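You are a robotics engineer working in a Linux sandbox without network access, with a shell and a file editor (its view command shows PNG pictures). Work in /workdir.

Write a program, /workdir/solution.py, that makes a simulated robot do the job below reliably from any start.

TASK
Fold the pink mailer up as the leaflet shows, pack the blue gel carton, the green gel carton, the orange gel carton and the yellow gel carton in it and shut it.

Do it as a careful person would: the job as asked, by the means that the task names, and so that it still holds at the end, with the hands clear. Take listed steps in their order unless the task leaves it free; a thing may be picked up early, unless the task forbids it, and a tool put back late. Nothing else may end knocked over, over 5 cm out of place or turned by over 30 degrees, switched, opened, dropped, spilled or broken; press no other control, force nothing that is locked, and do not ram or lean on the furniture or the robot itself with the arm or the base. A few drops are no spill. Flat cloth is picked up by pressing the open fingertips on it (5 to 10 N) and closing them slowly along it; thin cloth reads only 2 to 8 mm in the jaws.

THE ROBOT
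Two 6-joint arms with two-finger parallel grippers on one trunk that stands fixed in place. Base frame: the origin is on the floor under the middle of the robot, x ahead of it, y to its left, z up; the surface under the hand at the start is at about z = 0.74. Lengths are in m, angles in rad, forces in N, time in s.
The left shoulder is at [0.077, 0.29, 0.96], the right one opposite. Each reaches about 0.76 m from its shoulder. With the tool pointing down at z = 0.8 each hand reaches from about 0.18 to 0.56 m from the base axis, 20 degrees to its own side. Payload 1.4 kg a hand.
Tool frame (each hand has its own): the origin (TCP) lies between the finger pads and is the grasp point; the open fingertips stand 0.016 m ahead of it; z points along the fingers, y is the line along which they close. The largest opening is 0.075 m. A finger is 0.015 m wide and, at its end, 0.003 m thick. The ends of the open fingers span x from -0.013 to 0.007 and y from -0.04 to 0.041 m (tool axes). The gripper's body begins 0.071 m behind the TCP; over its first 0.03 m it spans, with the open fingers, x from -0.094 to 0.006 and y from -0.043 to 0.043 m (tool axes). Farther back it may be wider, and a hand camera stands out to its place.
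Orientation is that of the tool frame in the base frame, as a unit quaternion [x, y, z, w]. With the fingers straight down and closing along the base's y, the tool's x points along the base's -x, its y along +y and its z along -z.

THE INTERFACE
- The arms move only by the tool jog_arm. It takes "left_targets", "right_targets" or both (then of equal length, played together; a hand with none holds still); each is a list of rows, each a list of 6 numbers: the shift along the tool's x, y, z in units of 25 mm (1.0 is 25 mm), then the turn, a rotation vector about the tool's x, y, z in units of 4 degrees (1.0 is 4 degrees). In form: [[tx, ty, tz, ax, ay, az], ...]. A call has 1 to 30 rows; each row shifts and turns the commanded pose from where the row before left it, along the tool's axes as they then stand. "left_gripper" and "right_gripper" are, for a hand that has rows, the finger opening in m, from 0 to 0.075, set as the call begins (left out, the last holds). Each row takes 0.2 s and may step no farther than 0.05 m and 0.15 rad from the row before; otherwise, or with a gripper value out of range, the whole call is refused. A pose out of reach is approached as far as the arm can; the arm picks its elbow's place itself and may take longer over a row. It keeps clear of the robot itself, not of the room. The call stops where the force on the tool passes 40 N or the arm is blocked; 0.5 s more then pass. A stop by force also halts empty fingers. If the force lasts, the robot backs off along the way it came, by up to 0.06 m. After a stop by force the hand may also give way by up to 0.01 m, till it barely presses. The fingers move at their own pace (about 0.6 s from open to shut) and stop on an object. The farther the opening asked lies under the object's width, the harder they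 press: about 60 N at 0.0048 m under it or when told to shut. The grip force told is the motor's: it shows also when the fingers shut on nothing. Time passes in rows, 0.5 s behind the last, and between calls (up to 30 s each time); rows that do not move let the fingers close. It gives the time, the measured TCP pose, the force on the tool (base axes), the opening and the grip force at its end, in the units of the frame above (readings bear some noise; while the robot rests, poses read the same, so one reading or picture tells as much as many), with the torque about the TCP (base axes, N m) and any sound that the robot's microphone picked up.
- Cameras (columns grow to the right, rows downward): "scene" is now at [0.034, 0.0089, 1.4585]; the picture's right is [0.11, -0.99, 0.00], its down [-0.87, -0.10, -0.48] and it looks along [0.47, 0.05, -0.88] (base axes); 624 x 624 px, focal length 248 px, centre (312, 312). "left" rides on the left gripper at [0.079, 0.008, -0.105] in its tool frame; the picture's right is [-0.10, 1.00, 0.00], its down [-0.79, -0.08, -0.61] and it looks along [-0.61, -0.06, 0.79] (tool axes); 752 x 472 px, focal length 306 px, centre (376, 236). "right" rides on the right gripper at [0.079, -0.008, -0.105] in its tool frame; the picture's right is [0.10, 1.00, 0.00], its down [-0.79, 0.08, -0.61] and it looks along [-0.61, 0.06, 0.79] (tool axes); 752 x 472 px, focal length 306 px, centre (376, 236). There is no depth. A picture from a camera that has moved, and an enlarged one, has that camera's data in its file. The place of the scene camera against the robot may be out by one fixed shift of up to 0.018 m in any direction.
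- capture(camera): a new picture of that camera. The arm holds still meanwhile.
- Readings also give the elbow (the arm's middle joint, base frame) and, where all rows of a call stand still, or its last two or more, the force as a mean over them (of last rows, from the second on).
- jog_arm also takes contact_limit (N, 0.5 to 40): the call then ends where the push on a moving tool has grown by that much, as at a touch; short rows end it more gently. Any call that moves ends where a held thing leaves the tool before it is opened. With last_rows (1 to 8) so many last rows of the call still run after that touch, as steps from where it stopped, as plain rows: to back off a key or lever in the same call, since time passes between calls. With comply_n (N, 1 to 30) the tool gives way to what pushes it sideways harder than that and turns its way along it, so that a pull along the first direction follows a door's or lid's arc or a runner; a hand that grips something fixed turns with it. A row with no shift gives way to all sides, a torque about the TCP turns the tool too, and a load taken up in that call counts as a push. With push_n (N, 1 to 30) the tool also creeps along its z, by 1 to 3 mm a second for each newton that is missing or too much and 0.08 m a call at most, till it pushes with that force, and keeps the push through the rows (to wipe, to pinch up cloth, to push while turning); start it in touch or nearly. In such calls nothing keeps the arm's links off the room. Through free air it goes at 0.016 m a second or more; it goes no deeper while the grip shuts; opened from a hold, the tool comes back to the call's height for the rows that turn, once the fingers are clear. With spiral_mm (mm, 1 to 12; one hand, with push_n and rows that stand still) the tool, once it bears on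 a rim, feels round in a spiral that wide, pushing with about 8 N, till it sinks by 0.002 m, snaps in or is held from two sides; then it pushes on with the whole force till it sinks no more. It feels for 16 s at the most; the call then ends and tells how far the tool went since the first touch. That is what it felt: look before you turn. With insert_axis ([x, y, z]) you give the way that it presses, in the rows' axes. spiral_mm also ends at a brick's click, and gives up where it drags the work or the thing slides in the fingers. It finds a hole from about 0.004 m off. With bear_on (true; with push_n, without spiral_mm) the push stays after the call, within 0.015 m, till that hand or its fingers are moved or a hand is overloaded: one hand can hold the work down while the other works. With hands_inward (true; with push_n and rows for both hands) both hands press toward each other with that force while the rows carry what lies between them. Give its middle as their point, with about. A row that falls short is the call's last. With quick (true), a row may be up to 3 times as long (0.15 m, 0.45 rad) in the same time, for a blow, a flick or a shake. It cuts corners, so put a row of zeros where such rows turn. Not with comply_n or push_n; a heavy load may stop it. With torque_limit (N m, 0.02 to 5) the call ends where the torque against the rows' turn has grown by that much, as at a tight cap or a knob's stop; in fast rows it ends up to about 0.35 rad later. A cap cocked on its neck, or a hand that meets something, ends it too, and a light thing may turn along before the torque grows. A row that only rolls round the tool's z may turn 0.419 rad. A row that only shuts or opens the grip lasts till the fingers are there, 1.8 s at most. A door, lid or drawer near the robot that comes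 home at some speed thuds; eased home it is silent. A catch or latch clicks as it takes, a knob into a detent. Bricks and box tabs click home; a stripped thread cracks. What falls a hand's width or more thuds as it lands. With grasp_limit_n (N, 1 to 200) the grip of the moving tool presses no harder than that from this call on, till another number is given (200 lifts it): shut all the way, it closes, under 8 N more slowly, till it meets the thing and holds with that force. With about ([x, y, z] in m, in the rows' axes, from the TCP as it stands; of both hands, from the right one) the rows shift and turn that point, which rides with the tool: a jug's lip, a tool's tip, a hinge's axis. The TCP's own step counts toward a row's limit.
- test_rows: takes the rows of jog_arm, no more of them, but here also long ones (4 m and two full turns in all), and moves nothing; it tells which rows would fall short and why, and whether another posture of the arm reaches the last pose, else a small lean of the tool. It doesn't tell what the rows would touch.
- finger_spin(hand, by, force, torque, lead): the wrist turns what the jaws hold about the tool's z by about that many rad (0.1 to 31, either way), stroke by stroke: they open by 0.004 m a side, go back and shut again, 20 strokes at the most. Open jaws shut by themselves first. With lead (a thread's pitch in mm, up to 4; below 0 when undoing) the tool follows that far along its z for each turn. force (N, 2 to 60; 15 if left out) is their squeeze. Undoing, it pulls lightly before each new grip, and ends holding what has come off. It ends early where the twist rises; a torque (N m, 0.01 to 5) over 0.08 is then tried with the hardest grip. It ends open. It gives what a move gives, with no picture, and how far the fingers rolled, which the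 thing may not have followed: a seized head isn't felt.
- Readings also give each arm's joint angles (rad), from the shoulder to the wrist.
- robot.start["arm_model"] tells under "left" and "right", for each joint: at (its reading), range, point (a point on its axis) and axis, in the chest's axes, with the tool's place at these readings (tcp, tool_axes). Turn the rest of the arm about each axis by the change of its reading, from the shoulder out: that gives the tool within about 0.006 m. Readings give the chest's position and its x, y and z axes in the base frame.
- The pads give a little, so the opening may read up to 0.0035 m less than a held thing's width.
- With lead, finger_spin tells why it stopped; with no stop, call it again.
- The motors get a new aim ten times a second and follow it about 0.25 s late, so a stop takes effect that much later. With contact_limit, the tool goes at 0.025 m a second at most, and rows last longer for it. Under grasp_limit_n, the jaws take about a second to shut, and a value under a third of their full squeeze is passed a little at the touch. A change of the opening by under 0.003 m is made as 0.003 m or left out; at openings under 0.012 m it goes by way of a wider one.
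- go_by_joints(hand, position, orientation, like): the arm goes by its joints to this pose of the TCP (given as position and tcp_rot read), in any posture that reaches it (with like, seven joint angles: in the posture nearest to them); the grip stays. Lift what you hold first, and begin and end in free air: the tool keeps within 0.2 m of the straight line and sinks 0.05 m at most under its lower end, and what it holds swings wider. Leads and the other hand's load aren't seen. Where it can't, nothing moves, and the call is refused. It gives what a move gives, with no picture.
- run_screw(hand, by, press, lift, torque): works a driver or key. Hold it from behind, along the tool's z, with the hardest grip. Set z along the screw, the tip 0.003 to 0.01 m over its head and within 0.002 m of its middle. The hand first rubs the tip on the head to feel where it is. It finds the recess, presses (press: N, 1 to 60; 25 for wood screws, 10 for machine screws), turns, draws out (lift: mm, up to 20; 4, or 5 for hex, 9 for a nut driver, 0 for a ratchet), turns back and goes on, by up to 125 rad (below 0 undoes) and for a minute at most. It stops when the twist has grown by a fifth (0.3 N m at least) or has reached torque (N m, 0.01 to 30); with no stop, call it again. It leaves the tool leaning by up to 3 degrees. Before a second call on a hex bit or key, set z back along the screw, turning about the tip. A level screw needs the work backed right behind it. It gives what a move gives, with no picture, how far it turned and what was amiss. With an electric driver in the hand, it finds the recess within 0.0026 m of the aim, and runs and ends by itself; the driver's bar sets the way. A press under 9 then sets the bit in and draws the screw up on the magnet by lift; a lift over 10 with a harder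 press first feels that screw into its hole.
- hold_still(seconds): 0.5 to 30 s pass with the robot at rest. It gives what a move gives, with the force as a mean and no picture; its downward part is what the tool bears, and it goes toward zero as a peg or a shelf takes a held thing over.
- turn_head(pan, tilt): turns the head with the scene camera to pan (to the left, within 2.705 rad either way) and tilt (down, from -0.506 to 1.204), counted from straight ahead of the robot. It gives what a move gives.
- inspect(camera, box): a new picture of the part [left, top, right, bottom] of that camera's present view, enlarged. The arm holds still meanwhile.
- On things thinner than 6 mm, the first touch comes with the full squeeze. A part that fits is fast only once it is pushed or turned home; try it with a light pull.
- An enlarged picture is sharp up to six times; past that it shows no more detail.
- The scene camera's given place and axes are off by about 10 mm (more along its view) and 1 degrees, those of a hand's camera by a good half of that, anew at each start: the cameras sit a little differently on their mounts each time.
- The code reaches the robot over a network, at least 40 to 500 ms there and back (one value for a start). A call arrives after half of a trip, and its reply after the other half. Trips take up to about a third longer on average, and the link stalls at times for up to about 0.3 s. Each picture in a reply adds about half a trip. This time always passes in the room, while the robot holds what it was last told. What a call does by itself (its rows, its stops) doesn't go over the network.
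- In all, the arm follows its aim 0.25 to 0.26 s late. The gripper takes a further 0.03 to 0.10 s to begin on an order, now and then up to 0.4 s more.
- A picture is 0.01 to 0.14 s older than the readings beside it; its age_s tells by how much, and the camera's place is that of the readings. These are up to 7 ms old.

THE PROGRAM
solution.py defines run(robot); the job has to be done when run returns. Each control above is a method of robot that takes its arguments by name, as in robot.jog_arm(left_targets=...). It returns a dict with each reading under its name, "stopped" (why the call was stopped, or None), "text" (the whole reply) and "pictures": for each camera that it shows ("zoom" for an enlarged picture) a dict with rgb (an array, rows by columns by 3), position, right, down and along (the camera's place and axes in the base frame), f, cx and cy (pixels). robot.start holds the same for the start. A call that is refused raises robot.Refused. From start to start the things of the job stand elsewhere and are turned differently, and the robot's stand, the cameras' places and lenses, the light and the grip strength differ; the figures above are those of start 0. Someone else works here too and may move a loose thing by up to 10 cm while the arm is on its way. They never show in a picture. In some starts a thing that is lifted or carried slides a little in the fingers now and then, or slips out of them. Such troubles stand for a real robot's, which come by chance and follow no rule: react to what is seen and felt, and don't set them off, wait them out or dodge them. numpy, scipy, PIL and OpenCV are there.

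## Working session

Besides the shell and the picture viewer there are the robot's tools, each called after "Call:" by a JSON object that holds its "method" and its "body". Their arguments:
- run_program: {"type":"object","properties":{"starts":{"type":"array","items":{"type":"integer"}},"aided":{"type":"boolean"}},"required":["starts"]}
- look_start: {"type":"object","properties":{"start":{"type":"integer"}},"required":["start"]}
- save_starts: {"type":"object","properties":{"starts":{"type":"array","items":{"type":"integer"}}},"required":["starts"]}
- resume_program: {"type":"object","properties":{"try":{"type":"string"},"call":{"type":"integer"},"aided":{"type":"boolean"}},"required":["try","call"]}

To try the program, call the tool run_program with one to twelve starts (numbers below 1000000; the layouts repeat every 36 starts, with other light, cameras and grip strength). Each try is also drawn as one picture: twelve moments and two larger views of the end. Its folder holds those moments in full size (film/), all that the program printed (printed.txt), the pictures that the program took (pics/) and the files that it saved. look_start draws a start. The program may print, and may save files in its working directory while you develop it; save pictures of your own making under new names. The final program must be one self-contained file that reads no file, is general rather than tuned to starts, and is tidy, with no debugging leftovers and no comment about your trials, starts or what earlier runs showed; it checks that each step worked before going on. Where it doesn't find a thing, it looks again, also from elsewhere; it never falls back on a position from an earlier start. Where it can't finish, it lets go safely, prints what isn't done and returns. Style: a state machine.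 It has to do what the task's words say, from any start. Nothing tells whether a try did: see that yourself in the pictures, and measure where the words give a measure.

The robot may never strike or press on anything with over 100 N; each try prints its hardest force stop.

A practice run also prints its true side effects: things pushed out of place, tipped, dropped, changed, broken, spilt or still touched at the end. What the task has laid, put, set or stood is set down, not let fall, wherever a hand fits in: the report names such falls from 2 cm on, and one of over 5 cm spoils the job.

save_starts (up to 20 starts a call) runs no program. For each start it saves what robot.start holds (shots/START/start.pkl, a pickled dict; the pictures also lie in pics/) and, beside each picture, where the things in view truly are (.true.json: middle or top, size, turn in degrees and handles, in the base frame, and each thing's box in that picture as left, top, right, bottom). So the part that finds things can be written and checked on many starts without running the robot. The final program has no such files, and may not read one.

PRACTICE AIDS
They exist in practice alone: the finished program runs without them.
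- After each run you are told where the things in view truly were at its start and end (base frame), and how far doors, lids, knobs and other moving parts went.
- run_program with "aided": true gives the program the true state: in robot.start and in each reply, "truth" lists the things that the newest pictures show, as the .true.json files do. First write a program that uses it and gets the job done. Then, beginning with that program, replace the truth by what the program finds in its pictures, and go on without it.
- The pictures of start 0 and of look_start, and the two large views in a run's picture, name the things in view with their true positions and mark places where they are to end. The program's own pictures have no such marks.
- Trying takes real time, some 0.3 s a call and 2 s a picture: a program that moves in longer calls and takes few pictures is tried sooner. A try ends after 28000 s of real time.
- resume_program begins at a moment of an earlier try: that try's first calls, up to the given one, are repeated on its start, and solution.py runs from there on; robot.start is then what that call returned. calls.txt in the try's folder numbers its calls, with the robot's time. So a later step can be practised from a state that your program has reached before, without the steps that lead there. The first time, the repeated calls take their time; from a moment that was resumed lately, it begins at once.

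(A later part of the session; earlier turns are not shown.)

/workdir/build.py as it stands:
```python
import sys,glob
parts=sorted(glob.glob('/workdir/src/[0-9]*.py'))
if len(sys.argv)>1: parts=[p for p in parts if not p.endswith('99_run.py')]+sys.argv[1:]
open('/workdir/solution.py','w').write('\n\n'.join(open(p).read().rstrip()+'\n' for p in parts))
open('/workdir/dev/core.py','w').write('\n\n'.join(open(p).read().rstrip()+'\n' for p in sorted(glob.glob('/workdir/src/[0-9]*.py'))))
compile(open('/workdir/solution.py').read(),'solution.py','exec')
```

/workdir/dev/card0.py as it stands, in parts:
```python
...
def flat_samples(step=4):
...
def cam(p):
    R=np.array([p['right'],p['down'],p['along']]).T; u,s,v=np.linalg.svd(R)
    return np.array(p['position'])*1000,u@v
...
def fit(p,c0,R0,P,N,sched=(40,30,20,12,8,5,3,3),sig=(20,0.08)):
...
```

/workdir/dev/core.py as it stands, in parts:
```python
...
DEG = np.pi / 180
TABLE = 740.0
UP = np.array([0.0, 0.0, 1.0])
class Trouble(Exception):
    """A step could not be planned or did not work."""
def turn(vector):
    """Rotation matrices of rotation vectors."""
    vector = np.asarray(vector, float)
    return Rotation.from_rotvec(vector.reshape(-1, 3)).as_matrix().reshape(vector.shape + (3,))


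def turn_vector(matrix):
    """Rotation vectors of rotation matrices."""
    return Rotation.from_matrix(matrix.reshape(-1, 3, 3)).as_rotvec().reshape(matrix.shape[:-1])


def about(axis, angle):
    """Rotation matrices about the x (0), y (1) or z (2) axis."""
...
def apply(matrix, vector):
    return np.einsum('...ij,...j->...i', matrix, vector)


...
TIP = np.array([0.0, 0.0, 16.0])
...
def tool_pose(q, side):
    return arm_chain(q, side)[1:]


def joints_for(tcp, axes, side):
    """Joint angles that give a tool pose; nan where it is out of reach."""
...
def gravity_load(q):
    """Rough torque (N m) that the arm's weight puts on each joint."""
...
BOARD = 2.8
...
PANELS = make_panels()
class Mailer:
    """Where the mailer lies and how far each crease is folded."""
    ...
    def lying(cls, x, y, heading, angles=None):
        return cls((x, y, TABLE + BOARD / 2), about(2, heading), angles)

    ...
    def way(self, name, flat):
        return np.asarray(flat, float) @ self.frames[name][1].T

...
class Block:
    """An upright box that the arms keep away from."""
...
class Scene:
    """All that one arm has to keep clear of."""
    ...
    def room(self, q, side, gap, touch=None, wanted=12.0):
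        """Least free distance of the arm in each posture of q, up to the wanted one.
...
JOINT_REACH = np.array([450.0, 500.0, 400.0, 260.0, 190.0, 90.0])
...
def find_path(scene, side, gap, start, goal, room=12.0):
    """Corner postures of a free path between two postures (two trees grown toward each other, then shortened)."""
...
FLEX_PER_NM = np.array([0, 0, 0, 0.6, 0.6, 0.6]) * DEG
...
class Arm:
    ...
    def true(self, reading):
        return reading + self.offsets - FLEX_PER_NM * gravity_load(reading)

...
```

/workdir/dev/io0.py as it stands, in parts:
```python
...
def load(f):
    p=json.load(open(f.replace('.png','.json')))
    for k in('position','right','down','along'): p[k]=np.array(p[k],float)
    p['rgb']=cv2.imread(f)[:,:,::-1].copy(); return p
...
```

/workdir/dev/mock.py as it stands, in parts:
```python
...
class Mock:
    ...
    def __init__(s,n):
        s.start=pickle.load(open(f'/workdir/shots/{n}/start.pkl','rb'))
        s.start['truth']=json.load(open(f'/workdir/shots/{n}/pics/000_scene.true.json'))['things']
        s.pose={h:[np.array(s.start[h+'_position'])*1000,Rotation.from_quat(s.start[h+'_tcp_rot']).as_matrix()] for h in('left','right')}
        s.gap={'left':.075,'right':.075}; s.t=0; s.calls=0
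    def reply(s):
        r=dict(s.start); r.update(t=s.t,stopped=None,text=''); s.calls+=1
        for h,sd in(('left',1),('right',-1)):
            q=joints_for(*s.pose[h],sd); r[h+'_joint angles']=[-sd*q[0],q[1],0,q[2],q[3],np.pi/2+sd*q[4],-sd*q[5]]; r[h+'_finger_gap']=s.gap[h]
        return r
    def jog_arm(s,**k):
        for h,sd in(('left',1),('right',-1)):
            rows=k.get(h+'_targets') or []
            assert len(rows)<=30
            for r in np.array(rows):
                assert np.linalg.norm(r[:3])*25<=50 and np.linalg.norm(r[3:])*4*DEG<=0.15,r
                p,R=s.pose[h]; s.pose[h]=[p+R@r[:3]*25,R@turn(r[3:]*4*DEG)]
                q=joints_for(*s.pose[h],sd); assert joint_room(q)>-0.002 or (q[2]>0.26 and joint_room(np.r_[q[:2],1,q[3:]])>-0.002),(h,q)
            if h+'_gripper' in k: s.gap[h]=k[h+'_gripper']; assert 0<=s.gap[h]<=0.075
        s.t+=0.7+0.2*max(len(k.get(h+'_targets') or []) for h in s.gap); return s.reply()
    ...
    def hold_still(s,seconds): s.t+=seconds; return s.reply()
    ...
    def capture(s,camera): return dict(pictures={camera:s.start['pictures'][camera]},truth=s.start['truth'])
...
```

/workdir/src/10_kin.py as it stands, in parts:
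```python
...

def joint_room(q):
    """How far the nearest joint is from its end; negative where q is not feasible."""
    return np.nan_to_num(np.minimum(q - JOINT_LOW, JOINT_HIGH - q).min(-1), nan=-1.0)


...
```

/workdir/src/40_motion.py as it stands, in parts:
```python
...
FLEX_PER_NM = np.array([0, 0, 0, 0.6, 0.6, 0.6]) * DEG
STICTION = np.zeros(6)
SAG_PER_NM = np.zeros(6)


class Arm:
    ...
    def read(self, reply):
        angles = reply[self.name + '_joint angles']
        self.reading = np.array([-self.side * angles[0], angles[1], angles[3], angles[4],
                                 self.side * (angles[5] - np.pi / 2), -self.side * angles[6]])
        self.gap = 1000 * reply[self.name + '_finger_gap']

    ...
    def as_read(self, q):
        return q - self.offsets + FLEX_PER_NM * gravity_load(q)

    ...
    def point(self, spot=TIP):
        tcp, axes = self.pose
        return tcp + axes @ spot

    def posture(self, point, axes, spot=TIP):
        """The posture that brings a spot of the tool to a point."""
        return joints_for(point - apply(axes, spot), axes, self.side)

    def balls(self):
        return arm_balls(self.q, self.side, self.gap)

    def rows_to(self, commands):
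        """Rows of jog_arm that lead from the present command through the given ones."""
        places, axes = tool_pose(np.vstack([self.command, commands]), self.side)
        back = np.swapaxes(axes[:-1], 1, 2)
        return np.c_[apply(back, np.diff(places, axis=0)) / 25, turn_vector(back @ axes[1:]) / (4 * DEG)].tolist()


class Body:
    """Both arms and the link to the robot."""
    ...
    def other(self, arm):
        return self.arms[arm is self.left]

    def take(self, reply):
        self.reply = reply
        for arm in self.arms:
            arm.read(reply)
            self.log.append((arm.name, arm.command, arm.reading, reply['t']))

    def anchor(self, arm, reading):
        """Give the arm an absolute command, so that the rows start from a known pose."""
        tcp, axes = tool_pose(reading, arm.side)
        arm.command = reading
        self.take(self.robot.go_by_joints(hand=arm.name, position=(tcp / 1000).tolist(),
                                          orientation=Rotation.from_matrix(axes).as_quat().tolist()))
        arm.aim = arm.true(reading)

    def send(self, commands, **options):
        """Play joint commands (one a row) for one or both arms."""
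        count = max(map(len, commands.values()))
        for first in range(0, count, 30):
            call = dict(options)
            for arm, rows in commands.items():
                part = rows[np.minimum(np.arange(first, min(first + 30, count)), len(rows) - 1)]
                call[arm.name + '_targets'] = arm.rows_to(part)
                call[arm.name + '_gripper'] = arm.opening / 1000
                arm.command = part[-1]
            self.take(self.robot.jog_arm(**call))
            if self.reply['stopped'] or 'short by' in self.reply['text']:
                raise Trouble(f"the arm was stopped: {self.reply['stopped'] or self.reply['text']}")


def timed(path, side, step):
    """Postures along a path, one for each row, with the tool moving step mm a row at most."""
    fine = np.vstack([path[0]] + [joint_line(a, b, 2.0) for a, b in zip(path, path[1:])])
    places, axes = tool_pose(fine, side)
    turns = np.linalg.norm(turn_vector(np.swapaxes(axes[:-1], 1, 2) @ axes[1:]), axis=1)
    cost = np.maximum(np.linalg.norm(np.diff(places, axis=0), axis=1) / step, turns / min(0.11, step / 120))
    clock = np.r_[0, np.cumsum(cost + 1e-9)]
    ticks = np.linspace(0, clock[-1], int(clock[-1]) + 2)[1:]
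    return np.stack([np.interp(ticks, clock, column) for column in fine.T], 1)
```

View /workdir/start0/pics/000_scene.png

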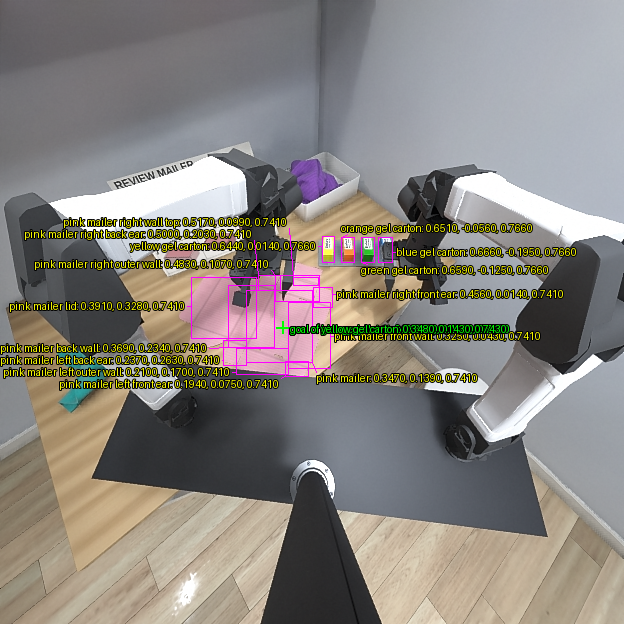

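```bash
cd /workdir && python3 build.py exp/cal1.py && cat > dev/t4.py <<'EOF'
import sys,pickle; sys.path.insert(0,'/workdir/dev')
from core import *
import card0
np.set_printoptions(suppress=True,precision=2,linewidth=200)
shots,log,place,heading=pickle.load(open('/workdir/runs/018_start7/cal.pkl','rb'))
P,N,I=card0.flat_samples(); o=np.r_[place[:2],740.]; Rb=about(2,heading)
D=[]
for name,q,gap,p in shots:
    side=1 if name=='left' else -1
    c,R=card0.cam(p); c1,R1,f=card0.fit(p,Rb.T@(c-o),Rb.T@R,P,N,sig=(30,0.08))
    tcp,ax=tool_pose(q,side)
    print(name,np.degrees(q).round(0),f['inl'].sum(),round(f['rms'],2),np.sqrt(np.diag(f['cov']))[:3],ax.T@(c-tcp),np.degrees(turn_vector(ax.T@R)))
    D.append((side,q,c1,R1,ax.T@(c-tcp),ax.T@R))
pickle.dump((D,place,heading),open('/workdir/dev/cal7.pkl','wb'))
EOF
python3 dev/t4.py
cat > dev/t5.py <<'EOF'
import sys,pickle; sys.path.insert(0,'/workdir/dev')
from core import *
np.set_printoptions(suppress=True,precision=2,linewidth=200)
D,place,heading=pickle.load(open('/workdir/dev/cal7.pkl','rb'))
def resid(x,mode):
    out=[]
    for side,q,c1,R1,MC,MR in D:
        y=x[:12] if side==1 else x[12:24]
        flex=FLEX_PER_NM.copy()
        if mode>=1: flex=flex+DEG*x[27:33]
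        p,R=tool_pose(q+y[:6]*DEG-flex*gravity_load(q),side)
        MRr=turn(y[9:12]*DEG)@MR
        B=about(2,heading+x[26]*DEG); cc=np.r_[place[:2]+x[24:26],740]+B@c1; RR=B@R1
        Rt=RR@MRr.T; pt=cc-Rt@(MC+y[6:9])
        out.append(np.r_[p+R@TIP-pt-Rt@TIP,np.degrees(turn_vector(R@Rt.T))*3])
    return np.r_[np.ravel(out),x/np.r_[([2]*6+[6]*3+[1]*3)*2,[20 if mode==2 else .5]*2,5 if mode==2 else .3,[1]*6]*0.7]
for mode in(0,1,2):
    s=least_squares(resid,np.zeros(33),args=(mode,)); r=s.fun[:-33].reshape(-1,6)
    print(mode,'L',s.x[:12],'\n  R',s.x[12:24],'\n  box',s.x[24:27],'flex',s.x[27:],'rms',np.sqrt((r**2).mean(0)))
    if mode==1: print(r.round(1))
print(place,heading/DEG)
EOF
python3 dev/t5.py
```

```text
right [ 59.  55.  86.  70. -54.   2.] 273 0.29 [0.29 0.09 0.52] [  79.31   -6.24 -104.14] [-30.68 -27.64  81.2 ]
right [ 12.  23. 109.  34.  30.  45.] 289 0.34 [0.33 0.19 0.22] [  79.21   -9.1  -104.52] [-30.43 -27.72  81.12]
right [ 31.  34.  92.  61. -24.  84.] 192 0.33 [0.45 0.57 0.46] [  79.28   -8.48 -104.19] [-30.49 -27.77  81.02]
right [ 41.  16. 120.  21. -11. -20.] 302 0.31 [0.2  0.12 0.17] [  80.02   -7.23 -104.38] [-30.42 -27.68  81.09]
right [12. 34. 93. 58. 21. -2.] 367 0.33 [0.18 0.14 0.17] [  79.65   -8.29 -104.83] [-30.54 -27.77  81.19]
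right [ 28.  34.  95.  36.  13. -75.] 226 0.27 [0.11 0.33 0.16] [  79.79   -7.53 -104.66] [-30.57 -27.68  81.19]
right [ 34.   5. 133.  29. -10. -81.] 303 0.36 [0.19 0.15 0.3 ] [  79.19   -6.49 -104.24] [-30.75 -27.53  81.13]
right [ 24.  18. 109.  56. -22.  64.] 183 0.37 [0.47 0.37 0.82] [  79.73   -8.62 -103.98] [-30.38 -27.69  81.03]
left [-43.  29.  98.  35.  -5.  76.] 255 0.25 [0.2  0.31 0.2 ] [  78.8     7.6  -105.59] [-28.53 -31.46  91.71]
left [-43.  43.  96.   0. -35.  53.] 158 0.27 [0.37 0.68 0.17] [  78.44    7.75 -105.04] [-28.53 -31.47  91.69]
left [-43.  33.  98.  30.   3.  74.] 261 0.28 [0.15 0.16 0.16] [  78.14    7.26 -105.06] [-28.39 -31.48  91.74]
left [-40.  32. 106.   1. -14. -57.] 227 0.36 [0.22 0.22 0.2 ] [  79.96    7.46 -105.07] [-28.36 -31.18  91.76]
left [-46.  35.  94.  10.  -4.  79.] 167 0.23 [0.63 0.81 0.44] [  79.16    7.85 -105.41] [-28.54 -31.38  91.62]
left [-45.  66.  41.  80.   6.  29.] 173 0.41 [0.13 0.17 0.12] [  79.17    7.24 -105.06] [-28.29 -31.5   91.79]
left [-39.  48.  81.  14. -17. -67.] 115 0.37 [0.33 0.29 0.36] [  79.24    7.93 -105.11] [-28.39 -31.23  91.64]
left [-44.  13. 133.   2.  -3.  61.] 269 0.25 [0.16 0.3  0.31] [  78.82    7.48 -105.21] [-28.41 -31.48  91.7 ]
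0 L [ 0.75 -0.16  0.75 -0.67 -1.69  0.77 -1.8   8.24  6.56  0.07  0.05 -0.29] 
  R [ 0.62  0.39 -1.41  1.72 -2.81  1.28  0.89 -0.66  3.35  0.26  0.22  0.41] 
  box [-0.67 -0.78 -0.4 ] flex [0. 0. 0. 0. 0. 0.] rms [0.72 1.1  0.57 0.43 0.35 0.85]
1 L [ 0.79 -0.58  0.4  -0.67 -1.69  0.79 -1.88  8.19  7.28  0.1   0.04 -0.29] 
  R [ 0.6   0.17 -1.79  1.67 -2.75  1.22  0.86 -0.57  3.26  0.29  0.23  0.43] 
  box [-0.67 -0.68 -0.38] flex [-0.    0.03  0.09  0.05 -0.32 -0.43] rms [0.63 1.07 0.57 0.47 0.31 0.82]
[[-0.2  0.5 -1.1  0.8  0.1 -0.6]
 [ 0.2  0.9  0.8  0.8 -0.4  0.9]
 [-1.2 -1.5 -0.6 -0.4  0.2  1.3]
 [-0.4  2.4  0.5 -0.1  0.1 -0.2]
 [-0.4 -1.2  0.4 -0.1  0.2 -0.3]
 [ 0.  -0.7 -0.3  0.3 -0.4 -0.7]
 [ 0.6 -0.6  0.5 -0.2 -0.5 -0.7]
 [-0.4 -0.5 -0.3 -1.1 -0.1  0.2]
 [ 1.2  0.7  0.4 -0.  -0.2 -0.2]
 [-0.1 -0.7  1.  -0.5  0.2  1.5]
 [-0.7 -0.9 -0.3  0.1  0.1 -0.7]
 [-0.9 -0.8 -0.8  0.1  0.4  0. ]
 [ 0.4  1.  -0.1  0.4  0.4  0.8]
 [-0.6 -1.4  0.3 -0.4  0.4 -1.8]
 [ 0.7  0.6 -0.1 -0.4  0.   0.3]
 [ 0.3  0.8 -0.4 -0.2  0.5  0.4]]
2 L [ 0.07 -0.64  0.59 -0.6  -1.61  0.65 -2.03  8.18  7.34  0.12  0.04 -0.33] 
  R [ 0.28 -0.81  0.43  0.7  -2.76  1.36  0.39 -0.9   0.63  0.28  0.21  0.47] 
  box [-4.44 -5.48 -0.9 ] flex [ 0.    0.04  0.02 -0.01 -0.07 -0.3 ] rms [0.66 0.74 0.44 0.42 0.32 0.82]
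[402.  -69.  741.4] -71.0
```

```bash
cd /workdir && python3 -c "
import json
d=json.load(open('shots/7/pics/000_scene.true.json'))
print(d.keys())
for t in d['things']: print(t)
"; cat runs/013_start3/printed.txt | tail -30; head -c 1500 runs/018_start7/printed.txt; cat runs/018_start7/pics/014_right.json
```

```text
dict_keys(['time_s', 'things'])
{'name': 'pink mailer', 'centre': [0.402, -0.069, 0.741], 'size': [0.216, 0.133, 0.003], 'yaw': -71.0, 'tilt': 0, 'foot_top_z': [0.74, 0.743], 'box': [240, 307, 314, 379]}
{'name': 'blue gel carton', 'centre': [0.419, -0.454, 0.766], 'size': [0.085, 0.036, 0.036], 'yaw': -90.0, 'tilt': 0, 'foot_top_z': [0.748, 0.784], 'box': [368, 279, 398, 302]}
{'name': 'pink mailer inside', 'top': [0.406, -0.068, 0.743], 'size': [0.172, 0.106], 'yaw': -71.0}
{'name': 'green gel carton', 'centre': [0.489, -0.457, 0.766], 'size': [0.085, 0.036, 0.036], 'yaw': -95.0, 'tilt': 0, 'foot_top_z': [0.748, 0.784], 'box': [359, 265, 388, 285]}
{'name': 'orange gel carton', 'centre': [0.559, -0.461, 0.766], 'size': [0.085, 0.036, 0.036], 'yaw': -92.0, 'tilt': 0, 'foot_top_z': [0.748, 0.784], 'box': [350, 250, 378, 270]}
{'name': 'yellow gel carton', 'centre': [0.629, -0.465, 0.766], 'size': [0.085, 0.036, 0.036], 'yaw': -96.0, 'tilt': 0, 'foot_top_z': [0.748, 0.784], 'box': [343, 238, 369, 256]}
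{'name': 'pink mailer front wall', 'centre': [0.309, -0.1, 0.741], 'moves': 'turns', 'axis': [-0.32, 0.95, 0.0], 'pivot': [0.339, -0.09, 0.741], 'now': 0.0, 'shut_open': [90.0, 0.0], 'box': [256, 333, 328, 396]}
{'name': 'pink mailer left front ear', 'centre': [0.267, 0.028, 0.741], 'handles': [[0.263, 0.053, 0.741]], 'moves': 'turns', 'axis': [0.95, 0.32, 0.0], 'pivot': [0.275, -0.001, 0.741], 'now': -0.0, 'shut_open': [90.0, 0.0], 'box': [238, 380, 269, 407]}
{'name': 'pink mailer left outer wall', 'centre': [0.357, 0.064, 0.741], 'moves': 'turns', 'axis': [0.95, 0.32, 0.0], 'pivot': [0.367, 0.034, 0.741], 'now': 0.0, 'shut_open': [90.0, 0.0], 'box': [210, 346, 255, 395]}
{'name': 'pink mailer left wall top', 'centre': [0.346, 0.097, 0.741], 'moves': 'turns', 'axis': [0.95, 0.32, 0.0], 'pivot': [0.347, 0.094, 0.741], 'now': 0.0, 'shut_open': [90.0, 0.0], 'box': [209, 360, 235, 395]}
{'name': 'pink mailer left inner wall', 'centre': [0.335, 0.129, 0.741], 'handles': [[0.328, 0.151, 0.741]], 'moves': 'turns', 'axis': [0.95, 0.32, 0.0], 'pivot': [0.345, 0.1, 0.741], 'now': 0.0, 'shut_open': [90.0, 0.0], 'box': [190, 361, 233, 411]}
{'name': 'pink mailer right front ear', 'centre': [0.353, -0.227, 0.741], 'handles': [[0.365, -0.249, 0.741]], 'moves': 'turns', 'axis': [-0.95, -0.32, 0.0], 'pivot': [0.342, -0.2, 0.741], 'now': -0.0, 'shut_open': [90.0, 0.0], 'box': [315, 323, 339, 347]}
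{'name': 'pink mailer back wall', 'centre': [0.495, -0.038, 0.741], 'moves': 'turns', 'axis': [0.32, -0.95, 0.0], 'pivot': [0.465, -0.048, 0.741], 'now': -0.0, 'shut_open': [90.0, 0.0], 'box': [219, 327, 228, 341]}
{'name': 'pink mailer left back ear', 'centre': [0.451, 0.09, 0.741], 'handles': [[0.439, 0.112, 0.741]], 'moves': 'turns', 'axis': [0.95, 0.32, 0.0], 'pivot': [0.462, 0.062, 0.741], 'now': 0.0, 'shut_open': [90.0, 0.0], 'box': [204, 331, 229, 357]}
{'name': 'pink mailer right outer wall', 'centre': [0.446, -0.202, 0.741], 'moves': 'turns', 'axis': [-0.95, -0.32, 0.0], 'pivot': [0.436, -0.172, 0.741], 'now': 0.0, 'shut_open': [90.0, 0.0], 'box': [288, 294, 330, 333]}
{'name': 'pink mailer right wall top', 'centre': [0.458, -0.235, 0.741], 'moves': 'turns', 'axis': [-0.95, -0.32, 0.0], 'pivot': [0.456, -0.231, 0.741], 'now': 0.0, 'shut_open': [90.0, 0.0], 'box': [303, 294, 330, 320]}
[0.383 0.083 0.74 ]
[-0.1013  0.7212  2.4445 -0.4266  0.6943  0.5871] [ 0.447   0.5338  2.2034 -0.2913  0.3997  1.1347]
under [224.9 -48.6 -30.6] off [-3.  7.  1.] [0.0, -0.0, -0.0] [0.383, 0.082,
up [223.8 -50.1   1.6] off [-2.  8.  8.] [8.3, 3.9, 3.4] [0.383, 0.082,
in [221.4 -35.1   1.8] off [-16.  15.   8.] [7.4, 6.9, 6.5] [0.387, 0.083,
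 190 z30 [190.7 -16.4  31.5] off [ 0. -3.  6.] [29.9, 8.0, 7.3] [0.387, 0.083,
   back [200.5 -21.5  11.3] off [-0.  2. -1.] [23.0, 5.7, 5.3] [0.387, 0.083,
 170 z40 [168.4 -19.8  39.5] off [-1.  1.  7.] [39.3, 8.6, 7.8] [0.387, 0.083,
   back [198.5 -20.8   9.3] off [2. 1. 1.] [26.2, 3.9, 3.7] [0.387, 0.083,
 150 z45 [149.2 -20.1  45.1] off [-2.  1.  4.] [49.0, 7.4, 6.9] [0.387, 0.083,
   back [200.2 -20.9  11.1] off [-0.  1. -1.] [27.0, 2.6, 2.5] [0.387, 0.083,
 130 z50 [130.8 -19.7  49. ] off [-9.  2. 15.] [64.6, 1.3, 1.4] [0.387, 0.083,
   back [200.4 -22.3  10.8] off [-0.  2. -1.] [29.9, 1.3, 1.4] [0.387, 0.083,
 110 z50 [109.9 -18.2  49.6] off [-8.  0. 11.] [86.5, -0.7, -0.8] [0.387, 0.083,
   back [199.4 -20.3  13.7] off [ 1.  0. -4.] [41.8, 0.6, 0.3] [0.387, 0.083,
later [199.9 -19.8  13.8] off [ 0. -0. -4.] [41.8, 0.6, 0.3] [0.387, 0.082,
t: 1.0
left_position: [0.2674, -0.0519, 0.9555]
left_tcp_rot: [0.002, 1.0, -0.008, -0.001]
left_wrist_force: [0.2, -0.7, 0.6]
left_ft_torque: [0.01, -0.02, 0.02]
left_finger_gap: 0.0749
left_finger_force: 0.0
left_joint angles: [0.946, 0.646, 0.0, 1.065, 1.419, 1.56, 0.942]
left_elbow: [0.1652, 0.15
t: 2.2
left_position: [0.2674, -0.0519, 0.9555]
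left_tcp_rot: [0.002, 1.0, -0.008, -0.001]
left_wrist_force: [0.4, 0.0, -0.4]
left_ft_torque: [0.01, 0.01, 0.0]
left_finger_gap: 0.0749
left_finger_force: 0.1
left_joint angles: [0.946, 0.646, 0.0, 1.065, 1.419, 1.56, 0.942]
left_elbow: [0.1652, 0.1549
{"position": [0.2458, -0.092, 0.9297], "right": [-0.7553, -0.0996, -0.6478], "down": [-0.0125, 0.9904, -0.1377], "along": [0.6553, -0.0958, -0.7492], "f": 306.0, "cx": 376.0, "cy": 236.0, "age_s": 0.033}
```

View /workdir/runs/018_start7/film.png

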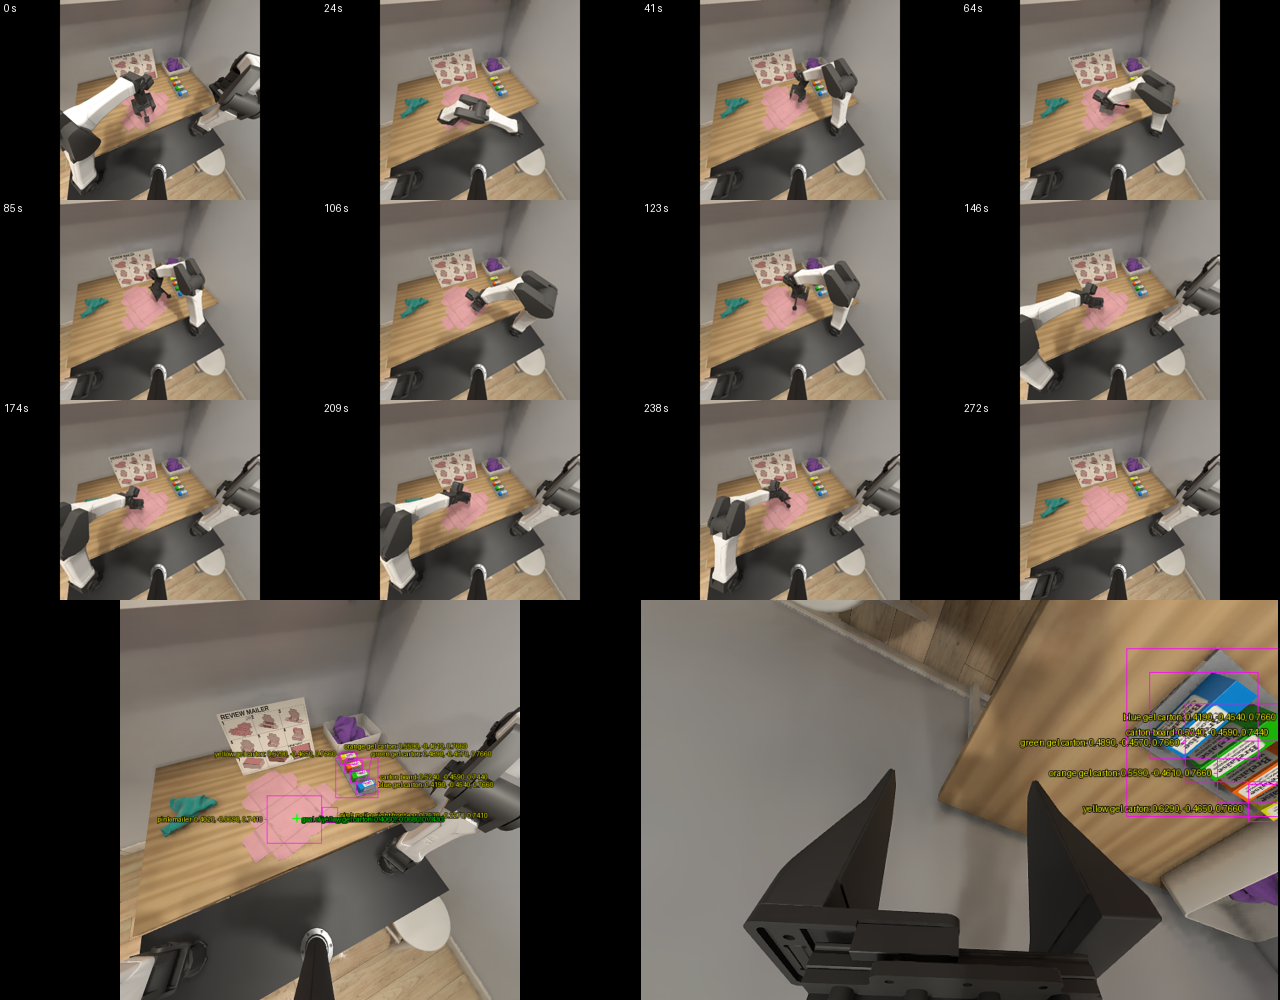

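```bash
cd /workdir && python3 - <<'EOF'
s=open('src/40_motion.py').read()
s=s.replace("""STICTION = np.zeros(6)
SAG_PER_NM = np.zeros(6)
""","""STICTION = np.array([0.26, 0.70, 0.44, 0.41, 0.44, 0.40]) * DEG
STIFFNESS = np.array([80.0, 80.0, 80.0, 10.0, 10.0, 10.0]) * 1000
""")
s=s.replace("""    def rows_to(self""","""    def commands(self, path, force=None, spot=TIP):
        \"\"\"Commands that take the soft, sticking joints along a path while a spot of the tool pushes with a force.\"\"\"
        leans = []
        for step in np.diff(np.vstack([self.aim, path]), axis=0):
            self.lean = np.clip(self.lean + step / (0.08 * DEG), -1, 1)
            leans.append(self.lean)
        self.aim = path[-1]
        commands = self.as_read(path) + STICTION * np.array(leans)
        if force is not None:
            commands = commands + apply(spot_rates(path, self.side, spot), np.asarray(force, float)) / STIFFNESS
        return commands

    def rows_to(self""")
s=s.replace("""    def send(self, commands""","""    def move(self, arm, path, force=None, spot=TIP, **options):
        self.send({arm: arm.commands(np.atleast_2d(path), force, spot)}, **options)

    def settle(self, arm, tolerance=0.7):
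        \"\"\"Nudge a free arm until its readings are where it is meant to be.\"\"\"
        for _ in range(4):
            error = arm.aim - arm.q
            if np.linalg.norm(error * JOINT_REACH) < 1.5 * tolerance:
                break
            wrong = abs(error * JOINT_REACH) > tolerance / 2
            lean = np.where(wrong, np.sign(error), arm.lean)
            step = wrong * error + 0.85 * STICTION * (lean - arm.lean)
            arm.lean = lean
            self.send({arm: np.array([arm.command + step] * 2)})

    def send(self, commands""")
open('src/40_motion.py','w').write(s)
s=open('src/10_kin.py').read()
s=s.replace('''def joint_room(q):''','''def spot_rates(q, side, spot):
    """How a spot of the tool moves with each joint (one row for each joint)."""
    tcp, axes = tool_pose(q[..., None, :] + 1e-5 * np.eye(7, 6), side)
    places = tcp + apply(axes, spot)
    return (places[..., :6, :] - places[..., 6:, :]) / 1e-5


def joint_room(q):''')
open('src/10_kin.py','w').write(s)
EOF
cat > exp/common.py <<'EOF'
import pickle
np.set_printoptions(suppress=True,precision=1,linewidth=200)
CAL7={'left':([0.75,-0.16,0.75,-0.67,-1.69,0.77],[-1.8,8.24,6.56],[0.07,0.05,-0.29]),'right':([0.62,0.39,-1.41,1.72,-2.81,1.28],[0.89,-0.66,3.35],[0.26,0.22,0.41])}
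TRUE_NAMES={'front':'front wall','back':'back wall','tuck':'tuck flap'}
def true_name(n):
    n=TRUE_NAMES.get(n,n).replace('outer','outer wall').replace('inner','inner wall').replace(' top',' wall top').replace(' wing',' lid wing')
    return 'pink mailer '+n
KNOWN={}
def true_mailer(truth):
    for t in truth: KNOWN[t['name']]=t
    m=KNOWN['pink mailer']; ang={}
    for n in PANELS:
        t=KNOWN.get(true_name(n))
        if t and 'now' in t: ang[n]=t['now']*DEG
    yaw=m['yaw']*DEG
    ts=[t for t in truth if 'pivot' in t and t['name'] in map(true_name,('front','back','left outer','right outer'))]
    c=np.array(m['centre'][:2])*1000
    if len(ts)>=3:
        nom={true_name('front'):(0,-66.5),true_name('back'):(0,66.5),true_name('left outer'):(-108.3,0),true_name('right outer'):(108.3,0)}
        A=np.array([nom[t['name']] for t in ts]+[(0,0)]); B=np.array([t['pivot'][:2] for t in ts]+[m['centre'][:2]])*1000
        a,b=A-A.mean(0),B-B.mean(0); y2=np.arctan2((a[:,0]*b[:,1]-a[:,1]*b[:,0]).sum(),(a*b).sum())
        if abs(np.angle(np.exp(1j*(y2-yaw))))<DEG: yaw=y2; c=B.mean(0)-about(2,yaw)[:2,:2]@A.mean(0)
    return Mailer.lying(*c,yaw,ang)
class Lab:
    def __init__(s,robot,cal=CAL7):
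        s.robot=robot; s.body=b=Body(robot)
        for arm in b.arms:
            arm.offsets=np.array(cal[arm.name][0])*DEG; arm.aim=arm.q
        s.m=true_mailer(robot.start['truth'])
        s.props=[Block(np.array(t['centre'])*1000,(100,60,45),t['yaw']*DEG) for t in robot.start['truth'] if 'gel carton' in t['name']]
        s.park={a:np.array([a.side*1.2,0.1,1.7,1.3,0,0]) for a in b.arms}
        for arm in b.arms: b.anchor(arm,arm.reading)
    def scene(s,arm): return Scene(s.m,s.props,s.body.other(arm).balls())
    def go(s,arm,q,room=15,step=35):
        path=find_path(s.scene(arm),arm.side,arm.opening,arm.aim,q,room)
        s.body.move(arm,timed(path,arm.side,step))
    def look(s):
        s.m=true_mailer(s.robot.capture(camera='scene')['truth'])
    def update(s):
        s.m=true_mailer(s.body.reply.get('truth',[])); return s.m
    def angles(s): return {k:round(v/DEG,1) for k,v in s.m.angles.items() if abs(v)>0.5*DEG}
    def local(s,p): return (p-s.m.place)@s.m.axes
EOF
cat > exp/pry1.py <<'EOF'
EDGE={'front':(45,63),'left front ear':(-92,62.2),'right front ear':(-92,62.2),'left inner':(0,60.8),'right inner':(0,60.8),'left back ear':(92,62.2),'right back ear':(92,62.2),'tuck':(0,56.5),'left wing':(210,54),'right wing':(210,54)}
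def pry(lab,arm,name,press=10,squeeze=6,top=45,speed=2.0,back=4):
    b=lab.body; m=lab.m; P=PANELS[name]; along,L=EDGE[name]
    h=P.hinge+along*abs(P.axis); out=m.way(P.parent,P.outward); ax=m.way(P.parent,P.axis)
    pivot=m.point(P.parent,h-back*P.outward)+UP*BOARD/2
    gap=min(75,L+back+6); best=None
    for sg in(1,-1):
      for lean in(0,10,-10,20,-20,30,-30):
        R0=turn(out*lean*DEG)@np.c_[np.cross(sg*out,-UP),sg*out,-UP]
        low=7*np.sign(R0[2,0])*-1 if lean else 0
        def pose(phi,g,up=0):
            R=turn(ax*phi)@R0
            return arm.posture(pivot+up*UP,R,np.array([low,-sg*g/2,16]))
        phis=np.arange(0,top+.1,speed)*DEG-2.6*DEG
        g=L+back
        qs=np.array([pose(p,g) for p in phis]); sc=min(joint_room(qs).min(),0.25)-abs(lean)*0.002
        if sc>0 and lab.scene(arm).room(pose(phis[0],gap,25),arm.side,gap)[0]>5 and(best is None or sc>best[0]): best=(sc,sg,lean,low,qs,pose(phis[0],gap,25),pose(phis[0],gap,3),pose(phis[0],gap,0),pose(phis[-1],75,40))
    if best is None: print(name,'no pose'); return
    sc,sg,lean,low,qs,q25,q3,q0,qout=best; print(name,arm.name,'sg',sg,'lean',lean,'room',round(sc,2),'press',press,'squeeze',squeeze)
    def say(tag):
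        lab.update(); r=b.reply; A=np.array([low,-sg*arm.gap/2,16]); B=A*(1,-1,1); loc=lambda p:np.array([(p-pivot)@out-back,(p-pivot)@ax,p[2]-TABLE])
        print(f' {tag:6s} gap {arm.gap:.1f} f {r[arm.name+"_finger_force"]} A',loc(arm.point(A)),'B',loc(arm.point(B)),'F',np.array(r[arm.name+'_wrist_force'])@np.c_[out,ax,UP],lab.angles(),(lab.m.place-m.place)@np.c_[out,ax])
    arm.opening=gap; lab.go(arm,q25); b.move(arm,timed([q25,q3],arm.side,8)); b.settle(arm); say('hover')
    mid=np.array([low,0,16.]); A=np.array([low,-sg*(L+back)/2,16])
    b.move(arm,[q0,q0,q0],-UP*press*np.array([[.3],[.7],[1]]),mid); say('down')
    arm.opening=0; b.move(arm,[qs[0]]*8,-UP*press,(mid+A)/2,grasp_limit_n=squeeze); say('shut')
    for part in np.array_split(qs,5):
        b.move(arm,part,-UP*press,A); say('roll')
        if arm.gap<40: break
    else:
        lab.robot.capture(camera=arm.name); lab.look()
        b.take(lab.robot.hold_still(seconds=6)); say('held')
    arm.opening=75; b.move(arm,[arm.aim]*3,grasp_limit_n=200); say('open')
    q=arm.posture(arm.point()+UP*40,arm.pose[1]); b.move(arm,timed([arm.aim,q],arm.side,10)); say('off')
def run(robot):
    lab=Lab(robot); b=lab.body
    for arm in b.arms: lab.go(arm,lab.park[arm])
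    lab.look(); print([k for k in KNOWN])
    pry(lab,b.right,'right front ear',10,6)
    pry(lab,b.right,'right inner',10,6)
    lab.go(b.right,lab.park[b.right]); lab.look()
    pry(lab,b.left,'left inner',14,10)
    pry(lab,b.left,'front',14,10)
EOF
python3 build.py exp/common.py exp/pry1.py && python3 dev/mock.py 7 | cut -c1-200 | head -40
```

```text
['pink mailer', 'blue gel carton', 'pink mailer inside', 'green gel carton', 'orange gel carton', 'yellow gel carton', 'pink mailer front wall', 'pink mailer left front ear', 'pink mailer left outer w
right front ear right sg -1 lean 0 room 0.25 press 10 squeeze 6
 hover  gap 72.2 f 0.0 A [-8.8  7.2 -1.8] B [63.3  5.8 -6.2] F [-0.5  1.2 -0.6] {} [0. 0.]
 down   gap 72.2 f 0.0 A [ -6.4   8.6 -16.1] B [ 65.7   7.7 -19.8] F [-0.5  1.2 -0.6] {} [0. 0.]
 shut   gap 0.0 f 0.0 A [ 29.4   5.5 -14.8] B [ 29.4   5.5 -14.8] F [-0.5  1.2 -0.6] {} [0. 0.]
 roll   gap 0.0 f 0.0 A [31.1  6.4 -5.2] B [31.1  6.4 -5.2] F [-0.5  1.2 -0.6] {} [0. 0.]
 open   gap 75.0 f 0.0 A [-8.6  2.4  5. ] B [66.   2.6 12.6] F [-0.5  1.2 -0.6] {} [0. 0.]
 off    gap 75.0 f 0.0 A [-8.8 -1.  49.8] B [65.7 -0.6 58.1] F [-0.5  1.2 -0.6] {} [0. 0.]
right inner right sg -1 lean 0 room 0.25 press 10 squeeze 6
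 hover  gap 70.8 f 0.0 A [-4.2  6.3 -4.5] B [66.5  6.1 -9. ] F [-0.5  1.2 -0.6] {} [0. 0.]
 down   gap 70.8 f 0.0 A [ -6.4  11.9 -27.6] B [ 64.2  11.8 -32.1] F [-0.5  1.2 -0.6] {} [0. 0.]
 shut   gap 0.0 f 0.0 A [ 26.3   4.7 -20.2] B [ 26.3   4.7 -20.2] F [-0.5  1.2 -0.6] {} [0. 0.]
 roll   gap 0.0 f 0.0 A [ 27.6   6.1 -14.8] B [ 27.6   6.1 -14.8] F [-0.5  1.2 -0.6] {} [0. 0.]
 open   gap 75.0 f 0.0 A [-9.5 -1.7  5.2] B [65.1 -1.4 13. ] F [-0.5  1.2 -0.6] {} [0. 0.]
 off    gap 75.0 f 0.0 A [-9.7 -4.8 51.6] B [64.8 -4.2 60.1] F [-0.5  1.2 -0.6] {} [0. 0.]
left inner left sg 1 lean -30 room 0.19 press 14 squeeze 10
 hover  gap 70.8 f 0.0 A [ 1.4 -3.8 -2.4] B [72.1 -4.3 -4.3] F [1.  0.1 0.2] {} [0. 0.]
 down   gap 70.8 f 0.0 A [ 35.6 -36.8 -30.2] B [106.2 -35.8 -24.5] F [1.  0.1 0.2] {} [0. 0.]
 shut   gap 0.0 f 0.0 A [ 72.3 -35.9 -26.4] B [ 72.3 -35.9 -26.4] F [1.  0.1 0.2] {} [0. 0.]
 roll   gap 0.0 f 0.0 A [ 66.7 -31.9 -19.8] B [ 66.7 -31.9 -19.8] F [1.  0.1 0.2] {} [0. 0.]Traceback (most recent call last):
  File "/workdir/dev/mock.py", line 37, in <module>
    t=time.time(); r=Mock(int(n)); runpy.run_path('/workdir/solution.py')['run'](r); print('start',n,'sim',round(r.t),'calls',r.calls,'cpu',round(time.time()-t,1))
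                                   ~~~~~~~~~~~~~~~~~~~~~~~~~~~~~~~~~~~~~~~~~~~~~^^^
  File "/workdir/solution.py", line 617, in run
    pry(lab,b.left,'left inner',14,10)
    ~~~^^^^^^^^^^^^^^^^^^^^^^^^^^^^^^^
  File "/workdir/solution.py", line 608, in pry
    arm.opening=75; b.move(arm,[arm.aim]*3,grasp_limit_n=200); say('open')
                    ~~~~~~^^^^^^^^^^^^^^^^^^^^^^^^^^^^^^^^^^^
  File "/workdir/solution.py", line 492, in move
    self.send({arm: arm.commands(np.atleast_2d(path), force, spot)}, **options)
    ~~~~~~~~~^^^^^^^^^^^^^^^^^^^^^^^^^^^^^^^^^^^^^^^^^^^^^^^^^^^^^^^^^^^^^^^^^^
  File "/workdir/solution.py", line 516, in send
    self.take(self.robot.jog_arm(**call))
              ~~~~~~~~~~~~~~~~~~^^^^^^^^
  File "/workdir/dev/mock.py", line 23, in jog_arm
    assert np.linalg.norm(r[:3])*25<=50 and np.linalg.norm(r[3:])*4*DEG<=0.15,r
           ^^^^^^^^^^^^^^^^^^^^^^^^^^^^^^^^^^^^^^^^^^^^^^^^^^^^^^^^^^^^^^^^^^
AssertionError: [-1.6 -1.2 -0.7  1.4 -1.7 -1.4]
```

```bash
cd /workdir && python3 - <<'EOF'
s=open('src/40_motion.py').read()
old=s[s.index("    def send(self, commands"):s.index("def timed(")]
new='''    def send(self, commands, **options):
        """Play joint commands (one a row) for one or both arms."""
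        count = max(map(len, commands.values()))
        commands = {arm: rows[np.minimum(np.arange(count), len(rows) - 1)] for arm, rows in commands.items()}
        sizes = np.max([np.linalg.norm(np.reshape(arm.rows_to(rows), (-1, 2, 3)), axis=2).max(1)
                        for arm, rows in commands.items()], axis=0)
        clock = np.r_[0, np.cumsum(np.floor(sizes / 1.8) + 1)]
        ticks = np.arange(1, clock[-1] + 1)
        commands = {arm: np.stack([np.interp(ticks, clock, column) for column in np.vstack([arm.command, rows]).T], 1)
                    for arm, rows in commands.items()}
        for first in range(0, len(ticks), 30):
            call = dict(options)
            for arm, rows in commands.items():
                part = rows[first:first + 30]
                call[arm.name + '_targets'] = arm.rows_to(part)
                call[arm.name + '_gripper'] = arm.opening / 1000
                arm.command = part[-1]
            self.take(self.robot.jog_arm(**call))
            if self.reply['stopped'] or 'short by' in self.reply['text']:
                raise Trouble(f"the arm was stopped: {self.reply['stopped'] or self.reply['text']}")


'''
open('src/40_motion.py','w').write(s.replace(old,new))
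s=open('dev/mock.py').read()
s=s.replace("s.gap={'left'","s.q={h:joints_for(*s.pose[h],sd) for h,sd in(('left',1),('right',-1))}; s.gap={'left'")
s=s.replace("q=joints_for(*s.pose[h],sd); r[h+'_joint angles']","q=joints_for(*s.pose[h],sd); q=s.q[h]=np.clip(s.q[h],q-STICTION,q+STICTION); r[h+'_joint angles']")
s=s.replace("q=joints_for(*s.pose[h],sd); assert","q=joints_for(*s.pose[h],sd); s.q[h]=np.clip(s.q[h],q-STICTION,q+STICTION); assert")
open('dev/mock.py','w').write(s)
EOF
python3 build.py exp/common.py exp/pry1.py && python3 dev/mock.py 7 | cut -c1-120 | grep -v "roll\|open\|off\|shut"
```

```text
['pink mailer', 'blue gel carton', 'pink mailer inside', 'green gel carton', 'orange gel carton', 'yellow gel carton', '
right front ear right sg -1 lean 0 room 0.25 press 10 squeeze 6
 hover  gap 72.2 f 0.0 A [-4.   0.1  5.8] B [68.2  0.1  2.5] F [-0.5  1.2 -0.6] {} [0. 0.]
 down   gap 72.2 f 0.0 A [ -4.3   4.  -11.6] B [ 67.9   3.9 -14.9] F [-0.5  1.2 -0.6] {} [0. 0.]
right inner right sg -1 lean 0 room 0.25 press 10 squeeze 6
 hover  gap 70.8 f 0.0 A [-4.   0.1  5.8] B [66.8  0.1  2.6] F [-0.5  1.2 -0.6] {} [0. 0.]
 down   gap 70.8 f 0.0 A [ -6.2   7.7 -21.7] B [ 64.5   7.7 -25.4] F [-0.5  1.2 -0.6] {} [0. 0.]
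left inner left sg 1 lean -30 room 0.19 press 14 squeeze 10
 hover  gap 70.8 f 0.0 A [-4.  -0.   5.8] B [66.7 -0.   2.6] F [1.  0.1 0.2] {} [0. 0.]
 down   gap 70.8 f 0.0 A [ 30.3 -29.8 -25.2] B [101.  -29.2 -20.6] F [1.  0.1 0.2] {} [0. 0.]
front left sg -1 lean 30 room 0.19 press 14 squeeze 10
 hover  gap 73.0 f 0.0 A [-4.   0.   5.8] B [69.   0.   2.5] F [-0.1  1.   0.2] {} [0. 0.]
 down   gap 73.0 f 0.0 A [ 10.6  66.5 -57.5] B [ 83.6  66.8 -57. ] F [-0.1  1.   0.2] {} [0. 0.]
start 7 sim 63 calls 33 cpu 0.2
```

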